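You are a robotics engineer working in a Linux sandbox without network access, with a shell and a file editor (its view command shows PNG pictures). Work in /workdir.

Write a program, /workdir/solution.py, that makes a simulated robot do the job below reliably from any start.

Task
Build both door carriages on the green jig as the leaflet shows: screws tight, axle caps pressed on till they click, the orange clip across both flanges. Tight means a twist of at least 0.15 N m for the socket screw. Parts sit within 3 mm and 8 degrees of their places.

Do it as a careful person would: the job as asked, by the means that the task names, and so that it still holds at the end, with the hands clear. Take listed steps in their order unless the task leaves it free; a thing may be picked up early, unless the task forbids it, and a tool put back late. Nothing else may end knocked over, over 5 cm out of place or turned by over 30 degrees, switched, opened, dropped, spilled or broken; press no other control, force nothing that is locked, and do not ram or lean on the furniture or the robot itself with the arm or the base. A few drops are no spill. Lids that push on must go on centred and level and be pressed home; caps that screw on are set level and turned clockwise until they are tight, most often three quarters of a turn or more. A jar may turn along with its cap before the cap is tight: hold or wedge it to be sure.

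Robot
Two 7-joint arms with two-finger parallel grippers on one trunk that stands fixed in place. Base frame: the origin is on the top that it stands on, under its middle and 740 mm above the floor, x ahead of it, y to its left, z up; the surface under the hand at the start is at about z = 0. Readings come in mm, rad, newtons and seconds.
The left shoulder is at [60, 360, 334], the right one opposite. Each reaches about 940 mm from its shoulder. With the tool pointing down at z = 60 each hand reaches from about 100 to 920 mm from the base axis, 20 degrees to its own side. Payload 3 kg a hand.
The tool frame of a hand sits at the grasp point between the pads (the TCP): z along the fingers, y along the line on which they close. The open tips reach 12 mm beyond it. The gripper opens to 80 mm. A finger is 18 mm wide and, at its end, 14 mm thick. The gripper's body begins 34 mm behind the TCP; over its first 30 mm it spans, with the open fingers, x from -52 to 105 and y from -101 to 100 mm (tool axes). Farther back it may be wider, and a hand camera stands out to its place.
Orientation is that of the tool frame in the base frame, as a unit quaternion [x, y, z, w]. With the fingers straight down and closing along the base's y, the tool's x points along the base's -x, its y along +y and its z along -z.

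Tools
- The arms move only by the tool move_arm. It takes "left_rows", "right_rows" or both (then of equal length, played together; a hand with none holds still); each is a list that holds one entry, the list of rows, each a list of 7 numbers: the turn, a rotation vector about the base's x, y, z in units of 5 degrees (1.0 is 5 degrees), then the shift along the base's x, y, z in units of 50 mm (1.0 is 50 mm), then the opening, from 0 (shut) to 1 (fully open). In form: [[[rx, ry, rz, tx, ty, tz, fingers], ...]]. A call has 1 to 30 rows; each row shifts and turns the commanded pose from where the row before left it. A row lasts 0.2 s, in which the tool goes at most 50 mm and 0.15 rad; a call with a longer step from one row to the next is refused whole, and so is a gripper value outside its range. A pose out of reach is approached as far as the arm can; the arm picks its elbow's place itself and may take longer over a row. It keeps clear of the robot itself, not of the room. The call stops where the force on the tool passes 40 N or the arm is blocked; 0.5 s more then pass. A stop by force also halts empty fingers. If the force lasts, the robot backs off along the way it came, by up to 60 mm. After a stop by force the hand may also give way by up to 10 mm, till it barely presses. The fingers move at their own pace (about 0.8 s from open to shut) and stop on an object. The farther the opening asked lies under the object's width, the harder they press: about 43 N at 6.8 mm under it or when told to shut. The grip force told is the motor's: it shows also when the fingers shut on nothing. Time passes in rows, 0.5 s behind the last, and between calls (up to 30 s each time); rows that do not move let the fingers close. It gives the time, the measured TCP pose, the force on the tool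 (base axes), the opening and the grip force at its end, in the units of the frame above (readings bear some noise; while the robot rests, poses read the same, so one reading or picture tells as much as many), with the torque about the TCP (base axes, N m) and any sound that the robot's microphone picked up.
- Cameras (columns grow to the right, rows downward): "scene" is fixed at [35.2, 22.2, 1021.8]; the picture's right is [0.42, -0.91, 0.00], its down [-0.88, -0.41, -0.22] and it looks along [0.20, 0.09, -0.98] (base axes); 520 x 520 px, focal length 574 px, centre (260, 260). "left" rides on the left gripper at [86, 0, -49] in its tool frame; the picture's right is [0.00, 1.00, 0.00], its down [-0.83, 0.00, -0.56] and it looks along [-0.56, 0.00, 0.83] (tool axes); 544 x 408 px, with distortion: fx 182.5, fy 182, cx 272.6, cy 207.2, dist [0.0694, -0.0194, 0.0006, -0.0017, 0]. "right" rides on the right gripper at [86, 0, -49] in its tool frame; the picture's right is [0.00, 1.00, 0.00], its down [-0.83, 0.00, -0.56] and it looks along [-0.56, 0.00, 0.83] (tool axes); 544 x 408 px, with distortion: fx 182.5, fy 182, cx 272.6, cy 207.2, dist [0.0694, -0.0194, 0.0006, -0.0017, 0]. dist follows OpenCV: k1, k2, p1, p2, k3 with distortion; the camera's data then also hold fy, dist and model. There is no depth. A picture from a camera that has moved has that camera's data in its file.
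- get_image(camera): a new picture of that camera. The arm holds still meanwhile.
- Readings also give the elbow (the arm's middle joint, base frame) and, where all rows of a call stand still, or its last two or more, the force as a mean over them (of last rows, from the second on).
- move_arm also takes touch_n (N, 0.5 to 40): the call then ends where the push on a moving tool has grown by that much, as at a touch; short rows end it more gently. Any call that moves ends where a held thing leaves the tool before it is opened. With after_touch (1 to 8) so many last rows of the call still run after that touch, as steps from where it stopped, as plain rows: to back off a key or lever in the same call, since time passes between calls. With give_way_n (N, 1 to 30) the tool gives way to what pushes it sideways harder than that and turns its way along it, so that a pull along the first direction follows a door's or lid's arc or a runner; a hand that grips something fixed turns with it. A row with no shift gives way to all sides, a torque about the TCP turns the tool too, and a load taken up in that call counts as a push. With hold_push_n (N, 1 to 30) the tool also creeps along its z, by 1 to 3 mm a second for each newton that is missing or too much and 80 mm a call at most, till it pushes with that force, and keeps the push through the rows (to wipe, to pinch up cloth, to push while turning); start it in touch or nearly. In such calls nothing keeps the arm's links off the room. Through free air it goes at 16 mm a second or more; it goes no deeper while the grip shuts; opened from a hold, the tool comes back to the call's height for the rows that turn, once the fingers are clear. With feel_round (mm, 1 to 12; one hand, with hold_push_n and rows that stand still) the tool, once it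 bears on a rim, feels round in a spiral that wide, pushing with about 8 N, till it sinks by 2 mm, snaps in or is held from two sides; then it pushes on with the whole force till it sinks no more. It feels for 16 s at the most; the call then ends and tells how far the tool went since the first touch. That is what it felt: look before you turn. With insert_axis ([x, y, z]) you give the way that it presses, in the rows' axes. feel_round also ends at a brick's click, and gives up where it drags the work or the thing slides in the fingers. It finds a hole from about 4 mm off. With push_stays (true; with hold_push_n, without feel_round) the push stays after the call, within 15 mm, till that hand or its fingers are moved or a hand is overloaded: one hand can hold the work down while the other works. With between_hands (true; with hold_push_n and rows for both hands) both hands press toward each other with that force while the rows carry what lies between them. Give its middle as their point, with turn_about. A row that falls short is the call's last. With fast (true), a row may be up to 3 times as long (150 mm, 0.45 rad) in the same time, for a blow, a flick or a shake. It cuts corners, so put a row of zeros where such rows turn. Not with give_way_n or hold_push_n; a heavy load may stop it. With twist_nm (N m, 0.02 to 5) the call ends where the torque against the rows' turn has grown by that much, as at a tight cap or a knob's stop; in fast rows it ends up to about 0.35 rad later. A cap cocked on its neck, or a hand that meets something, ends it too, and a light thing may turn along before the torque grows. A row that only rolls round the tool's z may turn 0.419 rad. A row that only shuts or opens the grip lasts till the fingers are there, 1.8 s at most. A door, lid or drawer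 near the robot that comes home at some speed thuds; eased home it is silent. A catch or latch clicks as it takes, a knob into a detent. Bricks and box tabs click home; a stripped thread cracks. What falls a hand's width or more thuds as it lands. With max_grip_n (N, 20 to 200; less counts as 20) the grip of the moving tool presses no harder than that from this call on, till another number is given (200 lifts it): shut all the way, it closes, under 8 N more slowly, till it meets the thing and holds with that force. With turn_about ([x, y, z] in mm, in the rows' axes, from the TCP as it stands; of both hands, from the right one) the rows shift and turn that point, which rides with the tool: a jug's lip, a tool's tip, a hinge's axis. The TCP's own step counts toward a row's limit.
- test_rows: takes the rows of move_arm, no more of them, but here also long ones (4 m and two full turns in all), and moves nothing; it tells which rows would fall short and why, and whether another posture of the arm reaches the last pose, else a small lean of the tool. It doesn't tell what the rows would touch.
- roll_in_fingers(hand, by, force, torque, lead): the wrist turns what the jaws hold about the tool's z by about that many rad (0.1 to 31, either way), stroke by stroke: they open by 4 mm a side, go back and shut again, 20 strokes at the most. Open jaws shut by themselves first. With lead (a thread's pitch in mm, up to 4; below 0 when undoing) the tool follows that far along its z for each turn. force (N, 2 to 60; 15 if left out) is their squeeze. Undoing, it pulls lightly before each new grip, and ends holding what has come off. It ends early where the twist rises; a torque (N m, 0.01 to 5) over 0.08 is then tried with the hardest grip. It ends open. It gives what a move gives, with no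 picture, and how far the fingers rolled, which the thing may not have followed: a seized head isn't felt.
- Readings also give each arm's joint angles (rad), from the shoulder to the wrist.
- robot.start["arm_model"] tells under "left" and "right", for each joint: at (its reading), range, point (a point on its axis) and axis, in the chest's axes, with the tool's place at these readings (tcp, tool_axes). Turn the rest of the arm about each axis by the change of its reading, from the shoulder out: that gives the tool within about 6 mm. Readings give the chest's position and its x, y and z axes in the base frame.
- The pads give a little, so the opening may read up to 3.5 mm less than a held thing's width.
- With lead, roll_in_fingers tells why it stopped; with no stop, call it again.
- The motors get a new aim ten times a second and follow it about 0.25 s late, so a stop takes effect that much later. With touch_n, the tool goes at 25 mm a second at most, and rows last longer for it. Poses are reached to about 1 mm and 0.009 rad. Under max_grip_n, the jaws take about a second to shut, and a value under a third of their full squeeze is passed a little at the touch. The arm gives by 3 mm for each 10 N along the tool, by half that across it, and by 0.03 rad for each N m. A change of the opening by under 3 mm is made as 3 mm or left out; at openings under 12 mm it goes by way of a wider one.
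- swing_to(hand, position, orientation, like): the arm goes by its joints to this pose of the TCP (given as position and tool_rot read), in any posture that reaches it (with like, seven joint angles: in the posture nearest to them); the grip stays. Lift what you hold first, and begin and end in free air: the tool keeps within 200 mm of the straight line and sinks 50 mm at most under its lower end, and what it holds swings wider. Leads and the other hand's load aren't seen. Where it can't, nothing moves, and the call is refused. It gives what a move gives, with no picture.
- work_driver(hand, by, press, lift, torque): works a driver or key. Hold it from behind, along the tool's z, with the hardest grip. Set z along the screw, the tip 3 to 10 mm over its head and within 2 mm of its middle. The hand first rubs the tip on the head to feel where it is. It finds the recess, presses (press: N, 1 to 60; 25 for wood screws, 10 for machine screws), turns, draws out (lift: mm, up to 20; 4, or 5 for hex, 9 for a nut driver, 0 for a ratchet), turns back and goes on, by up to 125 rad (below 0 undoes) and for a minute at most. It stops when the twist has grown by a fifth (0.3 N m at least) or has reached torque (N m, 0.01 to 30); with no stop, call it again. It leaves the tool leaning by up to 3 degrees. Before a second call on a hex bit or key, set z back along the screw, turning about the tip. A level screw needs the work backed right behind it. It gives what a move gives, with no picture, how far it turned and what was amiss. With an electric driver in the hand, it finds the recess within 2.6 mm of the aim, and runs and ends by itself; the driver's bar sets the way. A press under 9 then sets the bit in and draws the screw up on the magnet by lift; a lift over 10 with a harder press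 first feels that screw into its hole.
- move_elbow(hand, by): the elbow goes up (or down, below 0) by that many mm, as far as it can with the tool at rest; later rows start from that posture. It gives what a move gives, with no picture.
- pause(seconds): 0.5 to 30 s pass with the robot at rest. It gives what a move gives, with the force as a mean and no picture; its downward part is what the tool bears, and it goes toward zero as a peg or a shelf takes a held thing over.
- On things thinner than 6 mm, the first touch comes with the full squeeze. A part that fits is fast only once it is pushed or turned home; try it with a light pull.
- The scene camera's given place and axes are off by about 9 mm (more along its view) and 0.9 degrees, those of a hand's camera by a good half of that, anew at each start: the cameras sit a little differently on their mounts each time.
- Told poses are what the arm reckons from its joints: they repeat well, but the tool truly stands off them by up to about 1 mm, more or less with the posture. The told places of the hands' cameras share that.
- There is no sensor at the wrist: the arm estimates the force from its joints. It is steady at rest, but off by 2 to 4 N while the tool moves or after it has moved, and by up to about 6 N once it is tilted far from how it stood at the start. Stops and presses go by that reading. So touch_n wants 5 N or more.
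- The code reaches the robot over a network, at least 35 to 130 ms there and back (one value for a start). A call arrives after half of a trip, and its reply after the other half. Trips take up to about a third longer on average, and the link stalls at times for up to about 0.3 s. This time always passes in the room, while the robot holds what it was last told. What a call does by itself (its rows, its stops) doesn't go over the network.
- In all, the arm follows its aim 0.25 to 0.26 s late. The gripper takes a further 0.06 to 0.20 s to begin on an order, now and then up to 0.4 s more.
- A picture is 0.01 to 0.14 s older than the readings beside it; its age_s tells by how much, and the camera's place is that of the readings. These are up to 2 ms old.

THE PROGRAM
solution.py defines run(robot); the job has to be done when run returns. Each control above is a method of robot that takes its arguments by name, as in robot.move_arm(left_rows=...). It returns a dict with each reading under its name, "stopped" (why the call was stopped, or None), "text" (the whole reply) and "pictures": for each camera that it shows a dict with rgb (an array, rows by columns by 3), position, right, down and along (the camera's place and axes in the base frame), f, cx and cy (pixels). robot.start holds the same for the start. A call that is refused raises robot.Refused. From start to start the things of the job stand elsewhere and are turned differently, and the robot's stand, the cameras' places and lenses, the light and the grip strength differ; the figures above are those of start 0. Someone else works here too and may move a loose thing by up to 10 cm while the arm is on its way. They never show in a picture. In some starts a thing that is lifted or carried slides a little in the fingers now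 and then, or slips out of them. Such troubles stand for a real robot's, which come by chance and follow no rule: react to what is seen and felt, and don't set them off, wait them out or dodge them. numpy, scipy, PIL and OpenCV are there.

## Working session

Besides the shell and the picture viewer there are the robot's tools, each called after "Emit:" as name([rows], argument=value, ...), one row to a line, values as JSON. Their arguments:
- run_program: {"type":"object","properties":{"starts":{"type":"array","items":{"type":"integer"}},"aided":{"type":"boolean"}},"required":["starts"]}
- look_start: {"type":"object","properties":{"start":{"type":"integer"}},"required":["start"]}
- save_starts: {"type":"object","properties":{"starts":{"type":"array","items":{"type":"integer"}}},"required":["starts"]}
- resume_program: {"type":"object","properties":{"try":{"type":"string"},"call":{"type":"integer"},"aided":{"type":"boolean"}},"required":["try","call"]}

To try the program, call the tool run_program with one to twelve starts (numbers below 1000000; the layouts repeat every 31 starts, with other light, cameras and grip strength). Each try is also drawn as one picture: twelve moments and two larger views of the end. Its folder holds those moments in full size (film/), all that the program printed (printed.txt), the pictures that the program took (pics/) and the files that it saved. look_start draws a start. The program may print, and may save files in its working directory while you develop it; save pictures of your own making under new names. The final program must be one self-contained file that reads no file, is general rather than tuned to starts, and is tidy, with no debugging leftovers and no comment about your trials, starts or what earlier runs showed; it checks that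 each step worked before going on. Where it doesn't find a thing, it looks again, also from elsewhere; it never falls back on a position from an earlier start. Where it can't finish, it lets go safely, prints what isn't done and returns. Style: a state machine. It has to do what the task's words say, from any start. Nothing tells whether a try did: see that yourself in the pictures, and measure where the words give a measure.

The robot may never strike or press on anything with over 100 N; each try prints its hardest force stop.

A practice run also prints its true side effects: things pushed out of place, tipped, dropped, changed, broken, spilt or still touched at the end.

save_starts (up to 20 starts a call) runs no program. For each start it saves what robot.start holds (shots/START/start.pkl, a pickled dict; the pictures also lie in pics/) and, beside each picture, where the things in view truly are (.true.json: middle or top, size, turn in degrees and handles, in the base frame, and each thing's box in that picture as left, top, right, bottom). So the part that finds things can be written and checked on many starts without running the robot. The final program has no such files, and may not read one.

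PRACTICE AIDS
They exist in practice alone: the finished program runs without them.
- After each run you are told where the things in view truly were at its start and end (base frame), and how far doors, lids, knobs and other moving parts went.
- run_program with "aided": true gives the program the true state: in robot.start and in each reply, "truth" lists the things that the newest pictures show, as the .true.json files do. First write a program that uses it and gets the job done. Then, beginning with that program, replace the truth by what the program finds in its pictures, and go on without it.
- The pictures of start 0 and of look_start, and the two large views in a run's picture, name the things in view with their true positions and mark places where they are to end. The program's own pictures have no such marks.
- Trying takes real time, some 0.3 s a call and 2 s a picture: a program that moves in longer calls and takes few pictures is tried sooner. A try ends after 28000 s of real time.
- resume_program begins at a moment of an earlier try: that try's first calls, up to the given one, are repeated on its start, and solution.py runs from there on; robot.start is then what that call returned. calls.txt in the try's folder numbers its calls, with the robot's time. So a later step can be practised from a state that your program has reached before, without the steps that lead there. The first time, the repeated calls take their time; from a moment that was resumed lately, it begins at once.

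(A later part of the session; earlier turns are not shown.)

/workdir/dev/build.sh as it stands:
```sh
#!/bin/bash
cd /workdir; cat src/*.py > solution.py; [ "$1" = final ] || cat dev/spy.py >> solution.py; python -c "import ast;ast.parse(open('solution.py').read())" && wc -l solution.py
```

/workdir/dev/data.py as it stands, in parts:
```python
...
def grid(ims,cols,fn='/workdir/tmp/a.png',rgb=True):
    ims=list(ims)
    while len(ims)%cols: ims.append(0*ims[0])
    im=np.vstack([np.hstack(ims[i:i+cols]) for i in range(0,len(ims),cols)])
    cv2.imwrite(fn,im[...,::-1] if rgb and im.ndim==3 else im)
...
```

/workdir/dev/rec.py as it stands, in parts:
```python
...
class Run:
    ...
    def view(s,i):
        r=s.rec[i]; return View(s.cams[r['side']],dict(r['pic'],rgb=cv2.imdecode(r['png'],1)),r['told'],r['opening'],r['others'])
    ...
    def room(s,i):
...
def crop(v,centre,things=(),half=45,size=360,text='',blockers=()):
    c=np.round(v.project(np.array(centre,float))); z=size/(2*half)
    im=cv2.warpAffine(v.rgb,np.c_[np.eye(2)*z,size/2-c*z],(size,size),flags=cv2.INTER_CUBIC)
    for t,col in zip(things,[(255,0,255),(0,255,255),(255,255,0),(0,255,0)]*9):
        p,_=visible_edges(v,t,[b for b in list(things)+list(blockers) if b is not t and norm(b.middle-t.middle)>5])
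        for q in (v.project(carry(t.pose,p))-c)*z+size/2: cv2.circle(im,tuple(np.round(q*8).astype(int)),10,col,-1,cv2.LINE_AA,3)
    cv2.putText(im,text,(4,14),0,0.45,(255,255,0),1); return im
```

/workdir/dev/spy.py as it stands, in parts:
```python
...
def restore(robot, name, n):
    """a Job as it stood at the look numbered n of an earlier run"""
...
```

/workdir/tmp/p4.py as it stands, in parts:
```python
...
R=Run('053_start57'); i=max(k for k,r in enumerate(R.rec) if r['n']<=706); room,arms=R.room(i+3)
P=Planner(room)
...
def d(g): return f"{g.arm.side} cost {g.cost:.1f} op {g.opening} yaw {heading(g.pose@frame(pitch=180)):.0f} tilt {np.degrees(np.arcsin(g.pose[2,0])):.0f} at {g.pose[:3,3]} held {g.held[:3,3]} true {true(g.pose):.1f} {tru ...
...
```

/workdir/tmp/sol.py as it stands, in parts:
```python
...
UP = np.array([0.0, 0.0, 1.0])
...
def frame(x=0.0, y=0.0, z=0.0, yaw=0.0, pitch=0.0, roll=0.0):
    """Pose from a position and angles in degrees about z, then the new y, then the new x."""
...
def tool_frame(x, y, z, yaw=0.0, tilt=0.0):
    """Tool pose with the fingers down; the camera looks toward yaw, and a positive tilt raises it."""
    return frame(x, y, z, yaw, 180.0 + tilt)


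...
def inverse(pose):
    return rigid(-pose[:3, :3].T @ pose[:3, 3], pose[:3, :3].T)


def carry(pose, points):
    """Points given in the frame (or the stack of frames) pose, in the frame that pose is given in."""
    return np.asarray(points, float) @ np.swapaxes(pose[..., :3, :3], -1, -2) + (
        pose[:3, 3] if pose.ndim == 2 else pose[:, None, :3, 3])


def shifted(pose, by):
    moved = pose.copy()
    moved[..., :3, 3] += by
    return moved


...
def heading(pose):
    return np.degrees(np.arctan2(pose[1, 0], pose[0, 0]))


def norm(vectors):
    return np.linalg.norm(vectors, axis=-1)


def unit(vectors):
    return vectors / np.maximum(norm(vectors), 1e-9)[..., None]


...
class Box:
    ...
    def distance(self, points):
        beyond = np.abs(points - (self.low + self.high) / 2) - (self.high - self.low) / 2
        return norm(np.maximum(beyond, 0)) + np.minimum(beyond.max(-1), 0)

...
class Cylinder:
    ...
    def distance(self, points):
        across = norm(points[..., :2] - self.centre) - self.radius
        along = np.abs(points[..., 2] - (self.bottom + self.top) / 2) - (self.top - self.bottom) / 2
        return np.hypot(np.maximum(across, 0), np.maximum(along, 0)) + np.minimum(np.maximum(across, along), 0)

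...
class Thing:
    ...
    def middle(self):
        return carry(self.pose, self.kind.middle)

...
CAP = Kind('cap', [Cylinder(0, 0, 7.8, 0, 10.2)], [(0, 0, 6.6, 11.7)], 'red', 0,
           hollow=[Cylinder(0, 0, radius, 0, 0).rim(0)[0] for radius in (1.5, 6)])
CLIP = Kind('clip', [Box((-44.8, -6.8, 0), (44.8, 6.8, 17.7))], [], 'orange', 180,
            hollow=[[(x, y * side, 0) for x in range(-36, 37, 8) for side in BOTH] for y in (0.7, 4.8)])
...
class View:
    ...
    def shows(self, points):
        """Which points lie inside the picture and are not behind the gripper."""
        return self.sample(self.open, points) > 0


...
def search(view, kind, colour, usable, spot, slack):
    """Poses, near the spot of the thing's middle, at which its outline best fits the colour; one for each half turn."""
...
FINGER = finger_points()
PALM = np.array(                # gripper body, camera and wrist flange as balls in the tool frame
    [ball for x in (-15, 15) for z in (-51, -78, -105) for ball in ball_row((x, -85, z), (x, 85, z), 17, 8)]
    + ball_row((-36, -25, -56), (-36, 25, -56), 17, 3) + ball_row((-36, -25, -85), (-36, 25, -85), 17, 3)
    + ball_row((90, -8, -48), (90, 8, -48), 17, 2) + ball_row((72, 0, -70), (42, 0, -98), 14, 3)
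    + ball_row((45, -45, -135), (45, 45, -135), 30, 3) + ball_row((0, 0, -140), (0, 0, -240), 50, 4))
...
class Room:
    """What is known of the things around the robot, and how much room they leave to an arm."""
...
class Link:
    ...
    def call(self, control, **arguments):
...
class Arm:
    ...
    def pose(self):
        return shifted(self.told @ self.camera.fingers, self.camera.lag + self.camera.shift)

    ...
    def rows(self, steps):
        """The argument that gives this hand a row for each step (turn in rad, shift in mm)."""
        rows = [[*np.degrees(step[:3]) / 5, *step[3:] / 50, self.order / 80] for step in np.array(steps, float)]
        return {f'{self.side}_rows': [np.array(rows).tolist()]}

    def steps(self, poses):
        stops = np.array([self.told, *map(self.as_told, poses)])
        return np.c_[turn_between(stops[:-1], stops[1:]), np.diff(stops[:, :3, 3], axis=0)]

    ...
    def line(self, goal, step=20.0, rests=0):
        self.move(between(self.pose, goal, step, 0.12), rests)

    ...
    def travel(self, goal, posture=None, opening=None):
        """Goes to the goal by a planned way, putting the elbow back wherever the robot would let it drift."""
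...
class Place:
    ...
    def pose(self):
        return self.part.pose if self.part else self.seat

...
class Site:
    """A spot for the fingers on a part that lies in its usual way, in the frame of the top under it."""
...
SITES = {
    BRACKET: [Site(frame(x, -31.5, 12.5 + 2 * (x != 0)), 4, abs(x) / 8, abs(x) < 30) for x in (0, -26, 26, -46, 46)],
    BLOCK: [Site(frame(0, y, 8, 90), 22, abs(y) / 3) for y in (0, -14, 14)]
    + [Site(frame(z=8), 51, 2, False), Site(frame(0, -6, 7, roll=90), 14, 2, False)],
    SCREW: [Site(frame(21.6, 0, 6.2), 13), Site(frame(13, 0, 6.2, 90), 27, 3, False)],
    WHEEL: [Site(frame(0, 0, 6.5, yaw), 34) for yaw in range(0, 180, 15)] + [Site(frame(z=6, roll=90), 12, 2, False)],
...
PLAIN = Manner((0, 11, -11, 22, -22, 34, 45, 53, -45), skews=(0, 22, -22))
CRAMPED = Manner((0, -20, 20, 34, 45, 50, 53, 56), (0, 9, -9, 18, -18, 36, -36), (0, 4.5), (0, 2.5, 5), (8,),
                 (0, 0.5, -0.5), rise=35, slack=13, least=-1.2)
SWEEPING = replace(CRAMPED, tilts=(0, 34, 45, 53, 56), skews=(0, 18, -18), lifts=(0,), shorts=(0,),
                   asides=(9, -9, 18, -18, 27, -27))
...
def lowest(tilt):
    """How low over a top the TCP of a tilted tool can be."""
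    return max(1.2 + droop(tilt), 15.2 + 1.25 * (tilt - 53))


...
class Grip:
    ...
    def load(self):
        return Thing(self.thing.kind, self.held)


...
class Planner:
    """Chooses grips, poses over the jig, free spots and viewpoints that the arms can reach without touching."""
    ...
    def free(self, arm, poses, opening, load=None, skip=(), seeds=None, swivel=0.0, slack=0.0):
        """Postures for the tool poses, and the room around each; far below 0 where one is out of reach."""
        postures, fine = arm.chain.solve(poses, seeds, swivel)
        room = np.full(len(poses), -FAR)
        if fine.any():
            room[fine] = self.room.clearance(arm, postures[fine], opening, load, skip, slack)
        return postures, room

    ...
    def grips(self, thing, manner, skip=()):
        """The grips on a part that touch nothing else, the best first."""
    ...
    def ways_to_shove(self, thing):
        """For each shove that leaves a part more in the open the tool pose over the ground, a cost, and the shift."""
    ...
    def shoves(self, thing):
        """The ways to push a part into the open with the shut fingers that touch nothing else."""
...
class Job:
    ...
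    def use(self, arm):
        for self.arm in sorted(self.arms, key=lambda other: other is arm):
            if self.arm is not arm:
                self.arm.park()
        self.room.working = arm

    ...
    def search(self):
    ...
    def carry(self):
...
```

```bash
cd /workdir; cat >> tmp/p4.py <<'E'
G=P.shoves(clip); print('clip shoves',len(G), len(list(P.ways_to_shove(clip))))
for g in sorted(G,key=lambda g:g.cost)[:15]: print('   ',d(g),g.shove)
ims=[]
for k,r in enumerate(R.rec):
    if r['state']=='SURVEY':
        v=R.view(k)
        if v.shows(clip.middle[None])[0] and norm(v.eye-clip.middle)<330: ims.append(crop(v,clip.middle,[clip]+room.body,half=120,size=480,text=str(k)))
grid(ims[:6],3)
E
python tmp/p4.py | tail -17
```

```text
    left cost 24.0 op 42.0 yaw -150 tilt -24 at [ 174.3 -301.4   16.5] held [ 1.6  0.  17.3] true 1.6 15.4
    left cost 25.0 op 78.0 yaw -165 tilt -24 at [ 168.5 -285.5   16.5] held [ 5.2 -0.  15.7] true -1.0 12.8
  best true
    left cost 31.0 op 78.0 yaw -165 tilt -24 at [ 172.4 -284.5   16.5] held [ 1.6  0.  17.3] true 2.9 16.7 [13]
    left cost 24.0 op 42.0 yaw -150 tilt -24 at [ 174.3 -301.4   16.5] held [ 1.6  0.  17.3] true 1.6 15.4 [2]
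    left cost 30.9 op 78.0 yaw -150 tilt -24 at [ 165.3 -285.8   16.5] held [ 1.6  0.  17.3] true 1.5 15.3 [12]
    left cost 27.5 op 60.0 yaw -150 tilt -24 at [ 169.8 -293.6   16.5] held [ 1.6  0.  17.3] true 1.2 15.0 [8]
    left cost 25.0 op 78.0 yaw -165 tilt -24 at [ 168.5 -285.5   16.5] held [ 5.2 -0.  15.7] true -1.0 12.8 [3]
    left cost 18.4 op 42.0 yaw -150 tilt -24 at [ 170.8 -303.4   16.5] held [ 5.2  0.  15.7] true -2.3 11.5 [0]
    left cost 25.0 op 78.0 yaw -150 tilt -24 at [ 161.8 -287.8   16.5] held [ 5.2  0.  15.7] true -2.4 11.4 [4]
    left cost 21.9 op 60.0 yaw -150 tilt -24 at [ 166.3 -295.6   16.5] held [ 5.2  0.  15.7] true -2.7 11.1 [1]
shoves 0
clip 0
clip 0
clip 0
clip 0
clip shoves 0 3840
```

View /workdir/tmp/a.png

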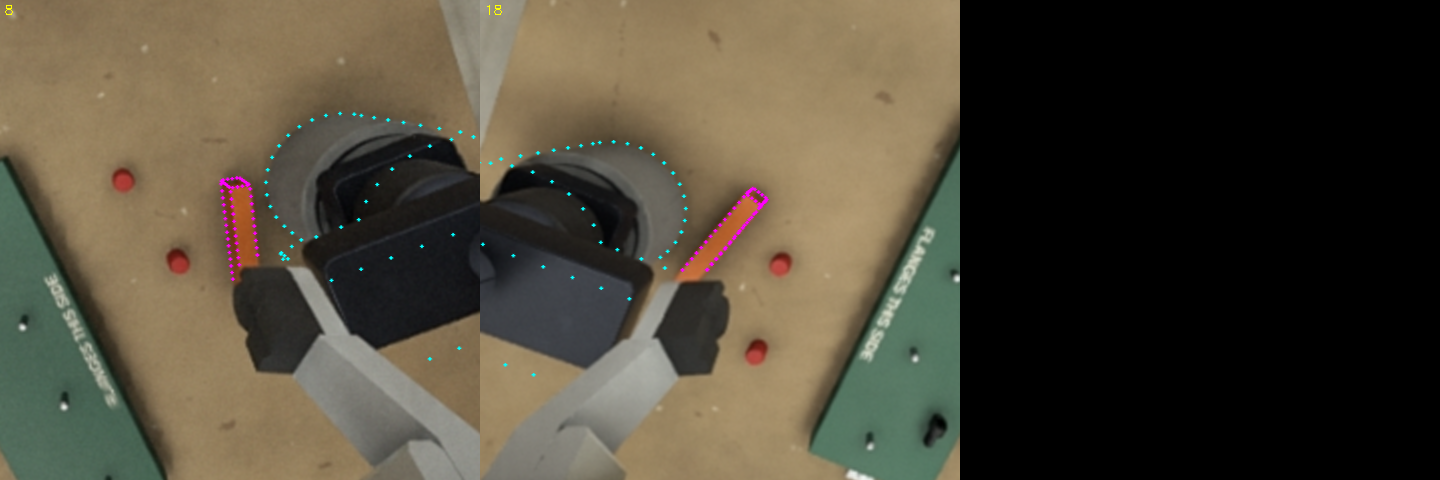

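```bash
cd /workdir; cat > tmp/x9.py <<'E'

# ---- experiment: what the robot allows near the post
import re
def _run(robot):
    j = restore(robot, '053_start57', 706); out = []; rng = np.random.default_rng(1)
    j.arms[0].line(shifted(j.arms[0].pose, 60 * UP))
    for arm in j.arms:
        j.use(arm)
        for beta in (-60, -30, 0, 30, 60):
          for tilts, flip in (((30, 57), 0), ((-25, 10), 180)):
            u = frame(yaw=beta)[:3, 0]; y0 = beta + flip + 180 * 0
            try: arm.travel(tool_frame(*(200 * u + 150 * UP), beta + 180 - flip, np.mean(tilts)), opening=60)
            except Trouble as e: say('XX', arm.side, beta, tilts, e); continue
            for k in range(10):
                tilt, off = rng.uniform(*tilts), rng.uniform(-50, 50)
                P = lambda r, z: tool_frame(*(r * u + z * UP), beta + 180 - flip + off, tilt)
                z = lowest(tilt) + rng.uniform(0, 3); poses = [P(200, 150), P(200, z), P(30, z)]
                t = j.link.call('test_rows', **arm.rows(arm.steps(poses)))['text']
                out.append(dict(side=arm.side, beta=beta, tilt=tilt, off=off, text=t, poses=poses, joints=[a.joints for a in j.arms]))
    pickle.dump(out, open('probe.pkl', 'wb')); print(len(out))
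E
python - <<'E'
import sys; sys.path.insert(0,'/workdir/dev')
from rec import *
np.set_printoptions(precision=2)
for t in (56,-24):
  P=tool_frame(0,0,0,0,t); print(t,P[:3,2],carry(P,[[90,0,-48]]))
E
```

```text
56 [-0.83 -0.   -0.56] [[-10.53   0.   101.45]]
-24 [ 0.41  0.   -0.91] [[-101.74    0.      7.24]]
```

```bash
cd /workdir; sed -i 's/beta + 180 - flip/beta + flip/g' tmp/x9.py; dev/build.sh; cat tmp/x9.py >> solution.py
```

```text
2587 solution.py
```

Emit:
resume_program(try="053_start57", call=706)

```text
start 57: the program ran to its end; ended at 1021 s after 122 calls; force stops 0; side effects: none; picture: runs/056_start57/film.png
truly, at the start (base frame, mm): roller bracket middle [410.0, 195.0, 13.0], turned -165.0 degrees; anti-jump block middle [419.0, -59.0, 11.0], turned -120.0 degrees; door wheel middle [472.0, 419.0, 6.0], turned -108.0 degrees; roller bracket middle [316.0, 384.0, 13.0], turned 54.0 degrees; anti-jump block middle [339.0, -214.0, 11.0], turned -10.0 degrees; door wheel middle [468.0, 333.0, 6.0], turned -37.0 degrees; door wheel middle [344.0, 568.0, 6.0], turned -104.0 degrees; pair clip middle [81.0, 11.0, 9.0], turned 74.0 degrees; socket screw middle [293.0, -58.0, 24.0], turned -86.0 degrees; axle cap middle [131.0, 10.0, 6.0], turned 134.0 degrees; axle cap middle [270.0, -172.0, 6.0], turned -26.0 degrees; socket screw middle [368.0, -443.0, 5.0], turned -74.0 degrees; axle cap middle [173.0, -311.0, 6.0], turned 84.0 degrees; axle cap middle [143.0, -67.0, 6.0], turned 92.0 degrees; leaflet middle [592.0, 6.0, 133.0], turned -91.0 degrees; hex key middle [275.0, -435.0, 54.0], turned -79.0 degrees
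truly, at the end (base frame, mm): roller bracket middle [267.0, 105.0, 31.0], turned -90.0 degrees; door wheel middle [282.0, -83.0, 30.0], turned 126.0 degrees; door wheel middle [282.0, -8.0, 30.0], turned -35.0 degrees; roller bracket middle [266.0, -45.0, 31.0], turned -90.0 degrees; anti-jump block middle [274.0, -45.0, 33.0], turned -91.0 degrees; pair clip middle [81.0, 11.0, 9.0], turned 74.0 degrees; axle cap middle [282.0, -8.0, 43.0], turned -12.0 degrees; socket screw middle [260.0, -45.0, 31.0], turned -40.0 degrees; axle cap middle [173.0, -311.0, 6.0], turned 84.0 degrees; hex key middle [275.0, -435.0, 54.0], turned -79.0 degrees; screw holder middle [266.0, -386.0, 16.0], turned -79.0 degrees; leaflet middle [592.0, 6.0, 133.0], turned -91.0 degrees
90
clock 1021 real 161 cpu 3 calls 828 stage 0 search 0 inspect 0 shove 0 approach 0
```

```bash
cd /workdir; grep XX runs/056_start57/log.txt; cat > tmp/p5.py <<'E'
import sys; sys.path.insert(0,'/workdir/dev')
from rec import *
import re
out=pickle.load(open('runs/056_start57/probe.pkl','rb'))
body=Room().body
for o in out:
    m=re.search(r"\(row (\d): ([^;]*); short by ([\d.]+) mm",o['text'])
    if not m: print(o['side'],o['beta'],'OK?',o['text'][:80]); continue
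    s=f"{o['side']} b{o['beta']} t{o['tilt']:.0f} o{o['off']:.0f} row{m[1]} {m[2][-22:]}"
    if m[1]=='3':
        d=float(m[3]); P=o['poses'][2].copy(); u=unit((o['poses'][1]-P)[:3,3]); P[:3,3]+=d*u
        pts=carry(P,PALM[:,:3]); 
        s+=f" r{30+d:.0f} TCP {P[:2,3]}"
        for b in body:
            x=b.distance(pts)+b.kind.margin-PALM[:,3]; k=x.argmin(); s+=f" | {b.kind.name} {x[k]:.0f} @{pts[k].round()}"
    print(s)
E
python tmp/p5.py
```

```text
XX right -60 (30, 57) out of reach of the right arm
XX right -60 (-25, 10) out of reach of the right arm
XX right -30 (-25, 10) out of reach of the right arm
XX right 60 (30, 57) the right arm fell short
XX right 60 (-25, 10) the right arm fell short
XX left -60 (30, 57) the left arm fell short
XX left -60 (-25, 10) the left arm fell short
XX left -30 (30, 57) the left arm fell short
XX left 30 (-25, 10) out of reach of the left arm
XX left 60 (30, 57) out of reach of the left arm
XX left 60 (-25, 10) out of reach of the left arm
right b-30 t44 o45 row3  meet the robot's body r79 TCP [ 68.4 -39.5] | post -4 @[ 85. -35. 117.] | mast 21 @[ 36. -40. 114.]
right b-30 t56 o-19 row3  meet the robot's body r61 TCP [ 52.8 -30.5] | post -14 @[ 51. -17. 121.] | mast 18 @[ 39. -27. 121.]
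right b-30 t52 o-9 row3  meet the robot's body r51 TCP [ 44.2 -25.5] | post -17 @[ 26. -21. 118.] | mast 3 @[ 26. -21. 118.]
right b-30 t31 o25 row3  meet the robot's body r70 TCP [ 60.6 -35. ] | post -20 @[  9. -23. 106.] | mast -11 @[  9. -23. 106.]
right b-30 t39 o29 row3  meet the robot's body r66 TCP [ 57.2 -33. ] | post -19 @[ 17. -24. 112.] | mast -3 @[ 17. -24. 112.]
right b-30 t42 o-37 row1 (1 is at the shoulder)
right b-30 t35 o-24 row1 (1 is at the shoulder)
right b-30 t38 o-1 row3  meet the robot's body r63 TCP [ 54.6 -31.5] | post -22 @[ 15. -16. 113.] | mast -10 @[ 15. -16. 113.]
right b-30 t56 o22 row3  meet the robot's body r65 TCP [ 56.3 -32.5] | post -13 @[ 47. -23. 122.] | mast 24 @[ 47. -23. 122.]
right b-30 t37 o-34 row1 (1 is at the shoulder)
right b0 t44 o-38 row3  meet the robot's body r74 TCP [74.  0.] | post -20 @[ 44.  13. 115.] | mast 17 @[ 44.  13. 115.]
right b0 t51 o11 row3  meet the robot's body r55 TCP [55.  0.] | post -16 @[ 38. -12. 119.] | mast 7 @[ 34.   4. 119.]
right b0 t31 o3 row3  meet the robot's body r75 TCP [75.  0.] | post -29 @[ 23. -11. 106.] | mast -7 @[ 22.   5. 106.]
right b0 t32 o14 row3  meet the robot's body r74 TCP [74.  0.] | post -28 @[ 22.  -5. 107.] | mast -7 @[ 22.  -5. 107.]
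right b0 t46 o-24 row3  meet the robot's body r63 TCP [63.  0.] | post -18 @[ 34.   4. 117.] | mast 6 @[ 34.   4. 117.]
right b0 t44 o1 row3  meet the robot's body r51 TCP [51.  0.] | post -19 @[ 19.  -9. 116.] | mast -8 @[ 19.   7. 116.]
right b0 t34 o32 row3  meet the robot's body r69 TCP [69.  0.] | post -24 @[ 24. -19. 109.] | mast -1 @[ 24. -19. 109.]
right b0 t51 o-31 row3  meet the robot's body r67 TCP [67.  0.] | post -16 @[ 47.   3. 119.] | mast 19 @[ 47.   3. 119.]
right b0 t35 o-42 row3  meet the robot's body r79 TCP [79.  0.] | post -18 @[ 39.  25. 110.] | mast 16 @[ 39.  25. 110.]
right b0 t53 o38 row3  meet the robot's body r70 TCP [70.  0.] | post -17 @[ 63. -16. 118.] | mast 25 @[ 53.  -3. 118.]
right b0 t-15 o-49 row3  meet the robot's body r88 TCP [88.  0.] | post -26 @[ 61.  -7. 109.] | mast 31 @[ 28. -60.  97.]
right b0 t0 o34 row3  meet the robot's body r83 TCP [83.  0.] | post -29 @[ 39.   1. 100.] | mast 11 @[ 39.   1. 100.]
right b0 t-17 o14 row3  meet the robot's body r82 TCP [82.  0.] | post -25 @[ 73.  -2. 110.] | mast 38 @[59. 20. 83.]
right b0 t9 o-35 row3  meet the robot's body r91 TCP [91.  0.] | post -26 @[41.  5. 66.] | mast 11 @[37.  7. 95.]
right b0 t6 o-8 row3  meet the robot's body r95 TCP [95.  0.] | post -26 @[50.  6. 97.] | mast 22 @[ 47. -19.  97.]
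right b0 t-24 o17 row3  meet the robot's body r66 TCP [66.  0.] | post -23 @[ 68.   1. 112.] | mast 29 @[49. 21. 85.]
right b0 t4 o39 row3  meet the robot's body r87 TCP [87.  0.] | post -28 @[39. -6. 99.] | mast 11 @[39. -6. 99.]
right b0 t-16 o27 row3  meet the robot's body r78 TCP [78.  0.] | post -27 @[ 69.  -5. 108.] | mast 30 @[ 57.  18. 108.]
right b0 t4 o-44 row3  meet the robot's body r94 TCP [94.  0.] | post -28 @[46. 11. 99.] | mast 15 @[ 19. -46. 121.]
right b0 t-19 o-12 row3  meet the robot's body r70 TCP [70.  0.] | post -26 @[ 64.   1. 109.] | mast 31 @[ 49. -21.  82.]
right b30 t49 o-32 row3  meet the robot's body r66 TCP [57.2 33. ] | post -17 @[ 33.  26. 117.] | mast 12 @[ 33.  26. 117.]
right b30 t30 o-24 row3  meet the robot's body r73 TCP [63.2 36.5] | post -20 @[ 11.  23. 105.] | mast -10 @[ 11.  23. 105.]
right b30 t33 o13 row3  meet the robot's body r73 TCP [63.2 36.5] | post -28 @[ 33.  -3. 107.] | mast -7 @[ 22.   8. 107.]
right b30 t50 o15 row3  meet the robot's body r55 TCP [47.6 27.5] | post -18 @[ 38.   6. 117.] | mast 2 @[ 27.  18. 117.]
right b30 t53 o13 row3  meet the robot's body r55 TCP [47.6 27.5] | post -16 @[ 42.  11. 119.] | mast 9 @[ 31.  23. 119.]
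right b30 t39 o4 row3  meet the robot's body r61 TCP [52.8 30.5] | post -24 @[ 25.   2. 111.] | mast -10 @[ 16.  15. 111.]
right b30 t57 o-26 row3  meet the robot's body r67 TCP [58.  33.5] | post -13 @[ 50.  25. 122.] | mast 27 @[ 50.  25. 122.]
right b30 t32 o-24 row3  meet the robot's body r70 TCP [60.6 35. ] | post -21 @[ 11.  22. 107.] | mast -10 @[ 11.  22. 107.]
right b30 t49 o-37 row3  meet the robot's body r70 TCP [60.6 35. ] | post -13 @[ 37.  30. 117.] | mast 17 @[ 37.  30. 117.]
right b30 t41 o16 row3  meet the robot's body r58 TCP [50.2 29. ] | post -21 @[ 31.  -2. 114.] | mast -8 @[ 20.   9. 114.]
right b30 t-4 o34 row3  meet the robot's body r79 TCP [68.4 39.5] | post -30 @[ 56.  13. 104.] | mast 10 @[ 33.  24. 104.]
right b30 t-12 o-5 row3  meet the robot's body r76 TCP [65.8 38. ] | post -28 @[ 61.   8. 107.] | mast 28 @[ 50.  31. 107.]
right b30 t-21 o-30 row3  meet the robot's body r70 TCP [60.6 35. ] | post -26 @[ 58.  10. 109.] | mast 27 @[47. 10. 82.]
right b30 t-14 o-19 row3  meet the robot's body r94 TCP [81.4 47. ] | post -23 @[ 72.  20. 109.] | mast 44 @[65. 18. 80.]
right b30 t9 o27 row3  meet the robot's body r94 TCP [81.4 47. ] | post -25 @[55.  6. 96.] | mast 11 @[34. 19. 96.]
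right b30 t2 o10 row3  meet the robot's body r88 TCP [76.2 44. ] | post -30 @[ 63.   0. 101.] | mast 16 @[ 31.  39. 101.]
right b30 t-1 o0 row3  meet the robot's body r92 TCP [79.7 46. ] | post -29 @[ 62.   7. 100.] | mast 27 @[ 50.  29. 100.]
right b30 t-8 o-29 row3  meet the robot's body r80 TCP [69.3 40. ] | post -29 @[ 46.  14. 105.] | mast 18 @[ 46.  14. 105.]
right b30 t-7 o29 row3  meet the robot's body r80 TCP [69.3 40. ] | post -24 @[ 56.  19. 105.] | mast 15 @[ 35.  32. 105.]
right b30 t2 o3 row3  meet the robot's body r88 TCP [76.2 44. ] | post -27 @[57.  2. 98.] | mast 20 @[44. 23. 98.]
left b-30 t9 o-10 row3  meet the robot's body r99 TCP [ 85.7 -49.5] | post -24 @[64.  1. 95.] | mast 19 @[ 32. -38.  95.]
left b-30 t5 o-38 row3  meet the robot's body r84 TCP [ 72.7 -42. ] | post -30 @[ 34. -14.  70.] | mast 7 @[ 33. -12.  99.]
left b-30 t-18 o-11 row3  meet the robot's body r71 TCP [ 61.5 -35.5] | post -26 @[ 72. -12. 109.] | mast 28 @[ 33. -44.  81.]
left b-30 t4 o-11 row3  meet the robot's body r94 TCP [ 81.4 -47. ] | post -28 @[66. -0. 99.] | mast 18 @[ 33. -38.  99.]
left b-30 t-3 o19 row3  meet the robot's body r86 TCP [ 74.5 -43. ] | post -30 @[ 48. -13. 103.] | mast 20 @[ 48. -13. 103.]
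left b-30 t-14 o-10 row3  meet the robot's body r82 TCP [ 71. -41.] | post -22 @[ 77. -13. 110.] | mast 33 @[ 39. -46.  82.]
left b-30 t-18 o49 row3  meet the robot's body r87 TCP [ 75.3 -43.5] | post -26 @[73. -6. 97.] | mast 33 @[ 51. -25.  83.]
left b-30 t-12 o14 row3  meet the robot's body r80 TCP [ 69.3 -40. ] | post -28 @[ 60. -11. 107.] | mast 31 @[ 60. -11. 107.]
left b-30 t-12 o0 row3  meet the robot's body r83 TCP [ 71.9 -41.5] | post -29 @[ 69. -11. 106.] | mast 34 @[ 56. -33. 106.]
left b-30 t-8 o47 row3  meet the robot's body r90 TCP [ 77.9 -45. ] | post -24 @[56. 12. 95.] | mast 24 @[ 47. -28. 105.]
left b0 t50 o-6 row3  meet the robot's body r50 TCP [50.  0.] | post -18 @[ 29.  -6. 117.] | mast 1 @[ 29.  -6. 117.]
left b0 t54 o-48 row3  meet the robot's body r80 TCP [80.  0.] | post -16 @[ 65.   5. 119.] | mast 37 @[ 65.   5. 119.]
left b0 t57 o-24 row3  meet the robot's body r70 TCP [70.  0.] | post -11 @[ 59.  -4. 124.] | mast 32 @[ 59.  -4. 124.]
left b0 t46 o31 row3  meet the robot's body r66 TCP [66.  0.] | post -18 @[ 47. -21. 117.] | mast 10 @[ 38.  -7. 117.]
left b0 t40 o26 row3  meet the robot's body r62 TCP [62.  0.] | post -24 @[ 24. -10. 111.] | mast -4 @[ 24. -10. 111.]
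left b0 t42 o-13 row3  meet the robot's body r57 TCP [57.  0.] | post -21 @[ 21.  -0. 114.] | mast -7 @[ 21.  -0. 114.]
left b0 t33 o-28 row3  meet the robot's body r66 TCP [66.  0.] | post -27 @[ 19.  16. 108.] | mast -7 @[ 19.  16. 108.]
left b0 t40 o29 row3  meet the robot's body r66 TCP [66.  0.] | post -22 @[ 30. -11. 113.] | mast 2 @[ 30. -11. 113.]
left b0 t53 o23 row3  meet the robot's body r61 TCP [61.  0.] | post -16 @[ 50. -13. 119.] | mast 16 @[ 44.   1. 119.]
left b0 t38 o28 row3  meet the robot's body r65 TCP [65.  0.] | post -24 @[ 24. -13. 111.] | mast -3 @[ 24. -13. 111.]
left b0 t-22 o46 row3  meet the robot's body r83 TCP [83.  0.] | post -25 @[ 64.  17. 110.] | mast 34 @[57.  9. 83.]
left b0 t2 o3 row3  meet the robot's body r88 TCP [88.  0.] | post -29 @[ 49.  -2. 100.] | mast 20 @[ 49.  -2. 100.]
left b0 t-24 o-31 row3  meet the robot's body r70 TCP [70.  0.] | post -24 @[ 71.  -1. 111.] | mast 27 @[ 48. -16.  84.]
left b0 t-5 o-34 row3  meet the robot's body r79 TCP [79.  0.] | post -30 @[ 41.  -5. 105.] | mast 12 @[ 41.  -5. 105.]
left b0 t-20 o1 row3  meet the robot's body r69 TCP [69.  0.] | post -26 @[ 64.  -0. 109.] | mast 32 @[54. -0. 81.]
left b0 t0 o-22 row3  meet the robot's body r88 TCP [88.  0.] | post -28 @[55. 14. 99.] | mast 17 @[45. -9. 99.]
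left b0 t-23 o-33 row3  meet the robot's body r73 TCP [73.  0.] | post -25 @[ 74.  -0. 109.] | mast 30 @[ 50. -15.  83.]
left b0 t-6 o-5 row3  meet the robot's body r82 TCP [82.  0.] | post -29 @[ 55.   2. 106.] | mast 26 @[ 55.   2. 106.]
left b0 t8 o30 row3  meet the robot's body r92 TCP [92.  0.] | post -25 @[42.  0. 67.] | mast 11 @[38. -2. 96.]
left b0 t5 o44 row3  meet the robot's body r100 TCP [100.   0.] | post -26 @[ 52. -12.  97.] | mast 17 @[ 24.  45. 118.]
left b30 t33 o-14 row3  meet the robot's body r72 TCP [62.4 36. ] | post -28 @[ 17.  15. 106.] | mast -9 @[ 17.  15. 106.]
left b30 t46 o-24 row3  meet the robot's body r62 TCP [53.7 31. ] | post -20 @[ 27.  20. 115.] | mast 3 @[ 27.  20. 115.]
left b30 t38 o-40 row3  meet the robot's body r76 TCP [65.8 38. ] | post -8 @[ 90. -28.  90.] | mast 10 @[ 23.  38. 112.]
left b30 t48 o11 row3  meet the robot's body r53 TCP [45.9 26.5] | post -20 @[ 32.   4. 115.] | mast -3 @[ 21.  16. 115.]
left b30 t42 o19 row3  meet the robot's body r59 TCP [51.1 29.5] | post -22 @[ 34.  -2. 113.] | mast -6 @[ 22.   8. 113.]
left b30 t40 o-48 row3  meet the robot's body r82 TCP [71. 41.] | post -9 @[ 89. -29.  86.] | mast 22 @[ 33.  45. 112.]
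left b30 t36 o-9 row3  meet the robot's body r66 TCP [57.2 33. ] | post -25 @[ 18.   9. 110.] | mast -10 @[ 18.   9. 110.]
left b30 t54 o-18 row3  meet the robot's body r57 TCP [49.4 28.5] | post -18 @[ 37.  18. 117.] | mast 12 @[ 37.  18. 117.]
left b30 t52 o-44 row3  meet the robot's body r75 TCP [65.  37.5] | post -9 @[ 46.  34. 117.] | mast 27 @[ 46.  34. 117.]
left b30 t56 o25 row1 (1 is at the shoulder)
```

```bash
cd /workdir; cat > tmp/p6.py <<'E'
import sys; sys.path.insert(0,'/workdir/dev')
from rec import *
R=Run('053_start57'); i=max(k for k,r in enumerate(R.rec) if r['n']<=706); room,arms=R.room(i+3)
P=Planner(room)
cap=[t for t in room.loose if t.kind is CAP][-1]; clip=[t for t in room.loose if t.kind is CLIP][-1]
rng=np.random.default_rng(0)
for arm in arms:
  for op in (0,40,80):
    N=20000; t=time.time()
    tilt=rng.uniform(-25,56,N); yaw=rng.uniform(0,360,N); xy=clip.middle[:2]+rng.uniform(-80,80,(N,2))
    poses=np.array([tool_frame(*xy[k],lowest(tilt[k]),yaw[k],tilt[k]) for k in range(N)])
    f=FINGER+[0,op/2,0]; F=carry(poses,np.vstack([f,f*[1,-1,1]]))
    d=clip.distance(F.reshape(-1,3)).reshape(N,-1); ok=(d.min(1)>1)&(d.min(1)<6)
    poses,F,d,tilt,yaw=poses[ok],F[ok],d[ok],tilt[ok],yaw[ok]
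    q,r=P.free(arm,poses,op,slack=13); g=np.flatnonzero(r>=-1.2)
    c=carry(inverse(clip.pose),F[g,d[g].argmin(1)])
    print(arm.side,op,len(poses),len(g),f'{time.time()-t:.1f}')
    for name,m in (('inner',c[:,1]>6),('end+',(c[:,0]>44)&(abs(c[:,1])<6)),('end-',(c[:,0]<-44)&(abs(c[:,1])<6)),('outer',c[:,1]<-6)):
        print('   ',name,m.sum(),[f"c{c[k].round()} t{tilt[g[k]]:.0f} y{yaw[g[k]]:.0f} room {r[g[k]]:.0f}" for k in sorted(np.flatnonzero(m),key=lambda k:-r[g[k]])[:3]])
E
python tmp/p6.py
```

```text
right 0 1565 29 1.0
    inner 7 ['c[46.  7. 11.] t50 y35 room 0', 'c[46. 10. 19.] t56 y67 room 0', 'c[48.  8. 14.] t56 y33 room 0']
    end+ 7 ['c[49.  0. 18.] t51 y353 room 3', 'c[48. -1. 19.] t36 y356 room 3', 'c[48. -6.  7.] t-17 y241 room 3']
    end- 1 ['c[-49.  -5.  20.] t53 y355 room 1']
    outer 14 ['c[ 48. -10.  12.] t36 y15 room 4', 'c[49. -6.  8.] t-22 y249 room 3', 'c[-47. -11.  13.] t40 y19 room 3']
right 40 2183 41 1.0
    inner 11 ['c[46. 11. 18.] t50 y61 room 3', 'c[49. 10. 18.] t41 y36 room 3', 'c[47.  8. 14.] t47 y64 room 2']
    end+ 6 ['c[48.  5.  8.] t22 y83 room 2', 'c[46. -5. 14.] t45 y30 room 1', 'c[49.  2. 19.] t56 y63 room 0']
    end- 0 []
    outer 23 ['c[ 48. -12.  15.] t48 y32 room 5', 'c[ 48. -11.   8.] t-22 y235 room 4', 'c[ 32. -12.  12.] t35 y335 room 4']
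right 80 2114 40 1.1
    inner 8 ['c[48. 10.  8.] t22 y103 room 3', 'c[26. 11. 19.] t40 y25 room 3', 'c[25. 10. 18.] t42 y23 room 2']
    end+ 2 ['c[47.  4. 12.] t36 y98 room 1', 'c[46. -5. 15.] t25 y118 room -0']
    end- 0 []
    outer 27 ['c[ 38. -13.   6.] t-17 y208 room 5', 'c[ -8. -12.  12.] t37 y21 room 4', 'c[ 33. -12.   7.] t19 y358 room 4']
left 0 1624 32 1.0
    inner 5 ['c[36. 11. 17.] t47 y11 room 3', 'c[44. 11. 18.] t42 y0 room 2', 'c[47.  9. 11.] t40 y20 room 2']
    end+ 8 ['c[49. -5.  6.] t-17 y214 room 3', 'c[47. -3. 17.] t23 y357 room 1', 'c[47.  1.  8.] t-22 y225 room 1']
    end- 0 []
    outer 19 ['c[50. -8.  6.] t-17 y228 room 5', 'c[48. -7. 22.] t48 y3 room 4', 'c[ 40. -12.  12.] t38 y344 room 4']
left 40 2112 54 1.0
    inner 13 ['c[46.  9. 20.] t41 y48 room 3', 'c[48.  8.  5.] t-12 y246 room 1', 'c[28.  8. 19.] t38 y9 room 1']
    end+ 4 ['c[48.  2. 16.] t38 y350 room 2', 'c[47. -5. 15.] t52 y4 room 1', 'c[46. -4. 18.] t49 y336 room 0']
    end- 0 []
    outer 37 ['c[ 32. -13.  11.] t31 y343 room 5', 'c[ 49. -11.   7.] t-17 y212 room 5', 'c[ 44. -12.  13.] t41 y1 room 4']
left 80 2165 31 1.2
    inner 6 ['c[50.  6.  2.] t-4 y269 room 2', 'c[46.  9. 18.] t48 y54 room 2', 'c[47.  8.  1.] t-1 y273 room 1']
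    end+ 2 ['c[50.  5.  5.] t-11 y263 room 4', 'c[47.  5. 13.] t56 y53 room 0']
    end- 0 []
    outer 21 ['c[ 11. -12.   8.] t21 y340 room 4', 'c[-24. -12.  10.] t28 y7 room 4', 'c[ 38. -12.   7.] t-20 y205 room 4']
```

```bash
cd /workdir; cat > tmp/p7.py <<'E'
import sys; sys.path.insert(0,'/workdir/dev')
from rec import *
R=Run('053_start57'); i=max(k for k,r in enumerate(R.rec) if r['n']<=706); room,arms=R.room(i+3)
P=Planner(room)
cap=[t for t in room.loose if t.kind is CAP][-1]; clip=[t for t in room.loose if t.kind is CLIP][-1]
def d(g): return f"{g.arm.side} cost {g.cost:.1f} op {g.opening} yaw {heading(g.pose@frame(pitch=180)):.0f} tilt {np.degrees(np.arcsin(g.pose[2,0])):.0f} at {g.pose[:3,3]} local {g.local[:3,3]} q {g.posture}"
for x in (38,41,44,47):
  SITES[CLIP]=[Site(frame(s*x,0,8),14,0,False) for s in (1,-1)]
  for nm,m in (('plain',PLAIN),('cr',CRAMPED),('sw',SWEEPING),('sw2',replace(SWEEPING,tilts=(-12,-18,-24,12,22),shorts=(0,6)))):
    G=P.grips(clip,m); print(x,nm,len(G))
    for g in G[:2]: print('   ',d(g))
E
python tmp/p7.py
```

```text
38 plain 0
38 cr 0
38 sw 0
38 sw2 8
    right cost 25.2 op 40.0 yaw -105 tilt -24 at [102.2  52.1  16.5] local [45.6 -9.  16.5] q [ 1.4  0.4 -0.   2.3  0.1  0.8 -3.1]
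    right cost 26.8 op 40.0 yaw -105 tilt -24 at [102.2  52.1  16.5] local [45.6 -9.  16.5] q [ 0.9  0.4  0.5  2.3 -0.2  0.8 -2.8]
41 plain 0
41 cr 12
    right cost 23.5 op 22.0 yaw 75 tilt 56 at [93.8 55.7 18.9] local [46.8  0.  18.9] q [ 1.4  0.7 -0.   1.8  0.1  1.6  0.1]
    right cost 25.5 op 22.0 yaw 75 tilt 56 at [93.8 55.7 18.9] local [46.8  0.  18.9] q [ 1.   0.8  0.5  1.8 -0.2  1.6  0.3]
41 sw 4
    right cost 26.9 op 58.0 yaw 75 tilt 56 at [110.5  48.5  18.9] local [ 44.3 -18.   18.9] q [ 1.4  0.7 -0.   1.8  0.1  1.5  0.1]
    right cost 28.9 op 58.0 yaw 75 tilt 56 at [110.5  48.5  18.9] local [ 44.3 -18.   18.9] q [ 0.9  0.8  0.5  1.8 -0.2  1.6  0.3]
41 sw2 11
    right cost 23.8 op 40.0 yaw -105 tilt -24 at [103.   55.   16.5] local [48.6 -9.  16.5] q [ 1.4  0.4 -0.   2.3  0.1  0.8 -3.1]
    right cost 25.1 op 40.0 yaw -105 tilt -24 at [103.   55.   16.5] local [48.6 -9.  16.5] q [ 0.9  0.5  0.5  2.3 -0.2  0.8 -2.8]
44 plain 0
44 cr 23
    right cost 19.5 op 22.0 yaw 75 tilt 56 at [94.  56.2 18.9] local [47.3  0.  18.9] q [ 1.4  0.7 -0.   1.8  0.1  1.6  0.1]
    right cost 21.4 op 22.0 yaw 75 tilt 56 at [94.  56.2 18.9] local [47.3  0.  18.9] q [ 1.   0.8  0.5  1.8 -0.2  1.6  0.3]
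44 sw 6
    right cost 23.1 op 40.0 yaw 75 tilt 56 at [102.6  53.8  18.9] local [47.3 -9.  18.9] q [ 1.4  0.7 -0.   1.8  0.1  1.6  0.1]
    right cost 25.0 op 40.0 yaw 75 tilt 56 at [102.6  53.8  18.9] local [47.3 -9.  18.9] q [ 1.   0.8  0.5  1.8 -0.2  1.6  0.3]
44 sw2 22
    right cost 16.2 op 40.0 yaw -105 tilt -24 at [102.2  52.1  16.5] local [45.6 -9.  16.5] q [ 1.4  0.4 -0.   2.3  0.1  0.8 -3.1]
    right cost 17.8 op 40.0 yaw -105 tilt -24 at [102.2  52.1  16.5] local [45.6 -9.  16.5] q [ 0.9  0.4  0.5  2.3 -0.2  0.8 -2.8]
47 plain 0
47 cr 32
    right cost 18.8 op 22.0 yaw 75 tilt 56 at [94.8 59.1 18.9] local [50.3  0.  18.9] q [ 1.4  0.7 -0.   1.8  0.1  1.6  0.1]
    right cost 20.8 op 22.0 yaw 75 tilt 56 at [94.8 59.1 18.9] local [50.3  0.  18.9] q [ 1.   0.8  0.5  1.8 -0.2  1.6  0.3]
47 sw 4
    right cost 22.4 op 40.0 yaw 75 tilt 56 at [103.4  56.7  18.9] local [50.3 -9.  18.9] q [ 1.4  0.7 -0.   1.8  0.1  1.6  0.1]
    right cost 24.4 op 40.0 yaw 75 tilt 56 at [103.4  56.7  18.9] local [50.3 -9.  18.9] q [ 1.   0.8  0.5  1.8 -0.2  1.6  0.3]
47 sw2 31
    right cost 14.8 op 40.0 yaw -105 tilt -24 at [103.   55.   16.5] local [48.6 -9.  16.5] q [ 1.4  0.4 -0.   2.3  0.1  0.8 -3.1]
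    right cost 16.1 op 40.0 yaw -105 tilt -24 at [103.   55.   16.5] local [48.6 -9.  16.5] q [ 0.9  0.5  0.5  2.3 -0.2  0.8 -2.8]
```

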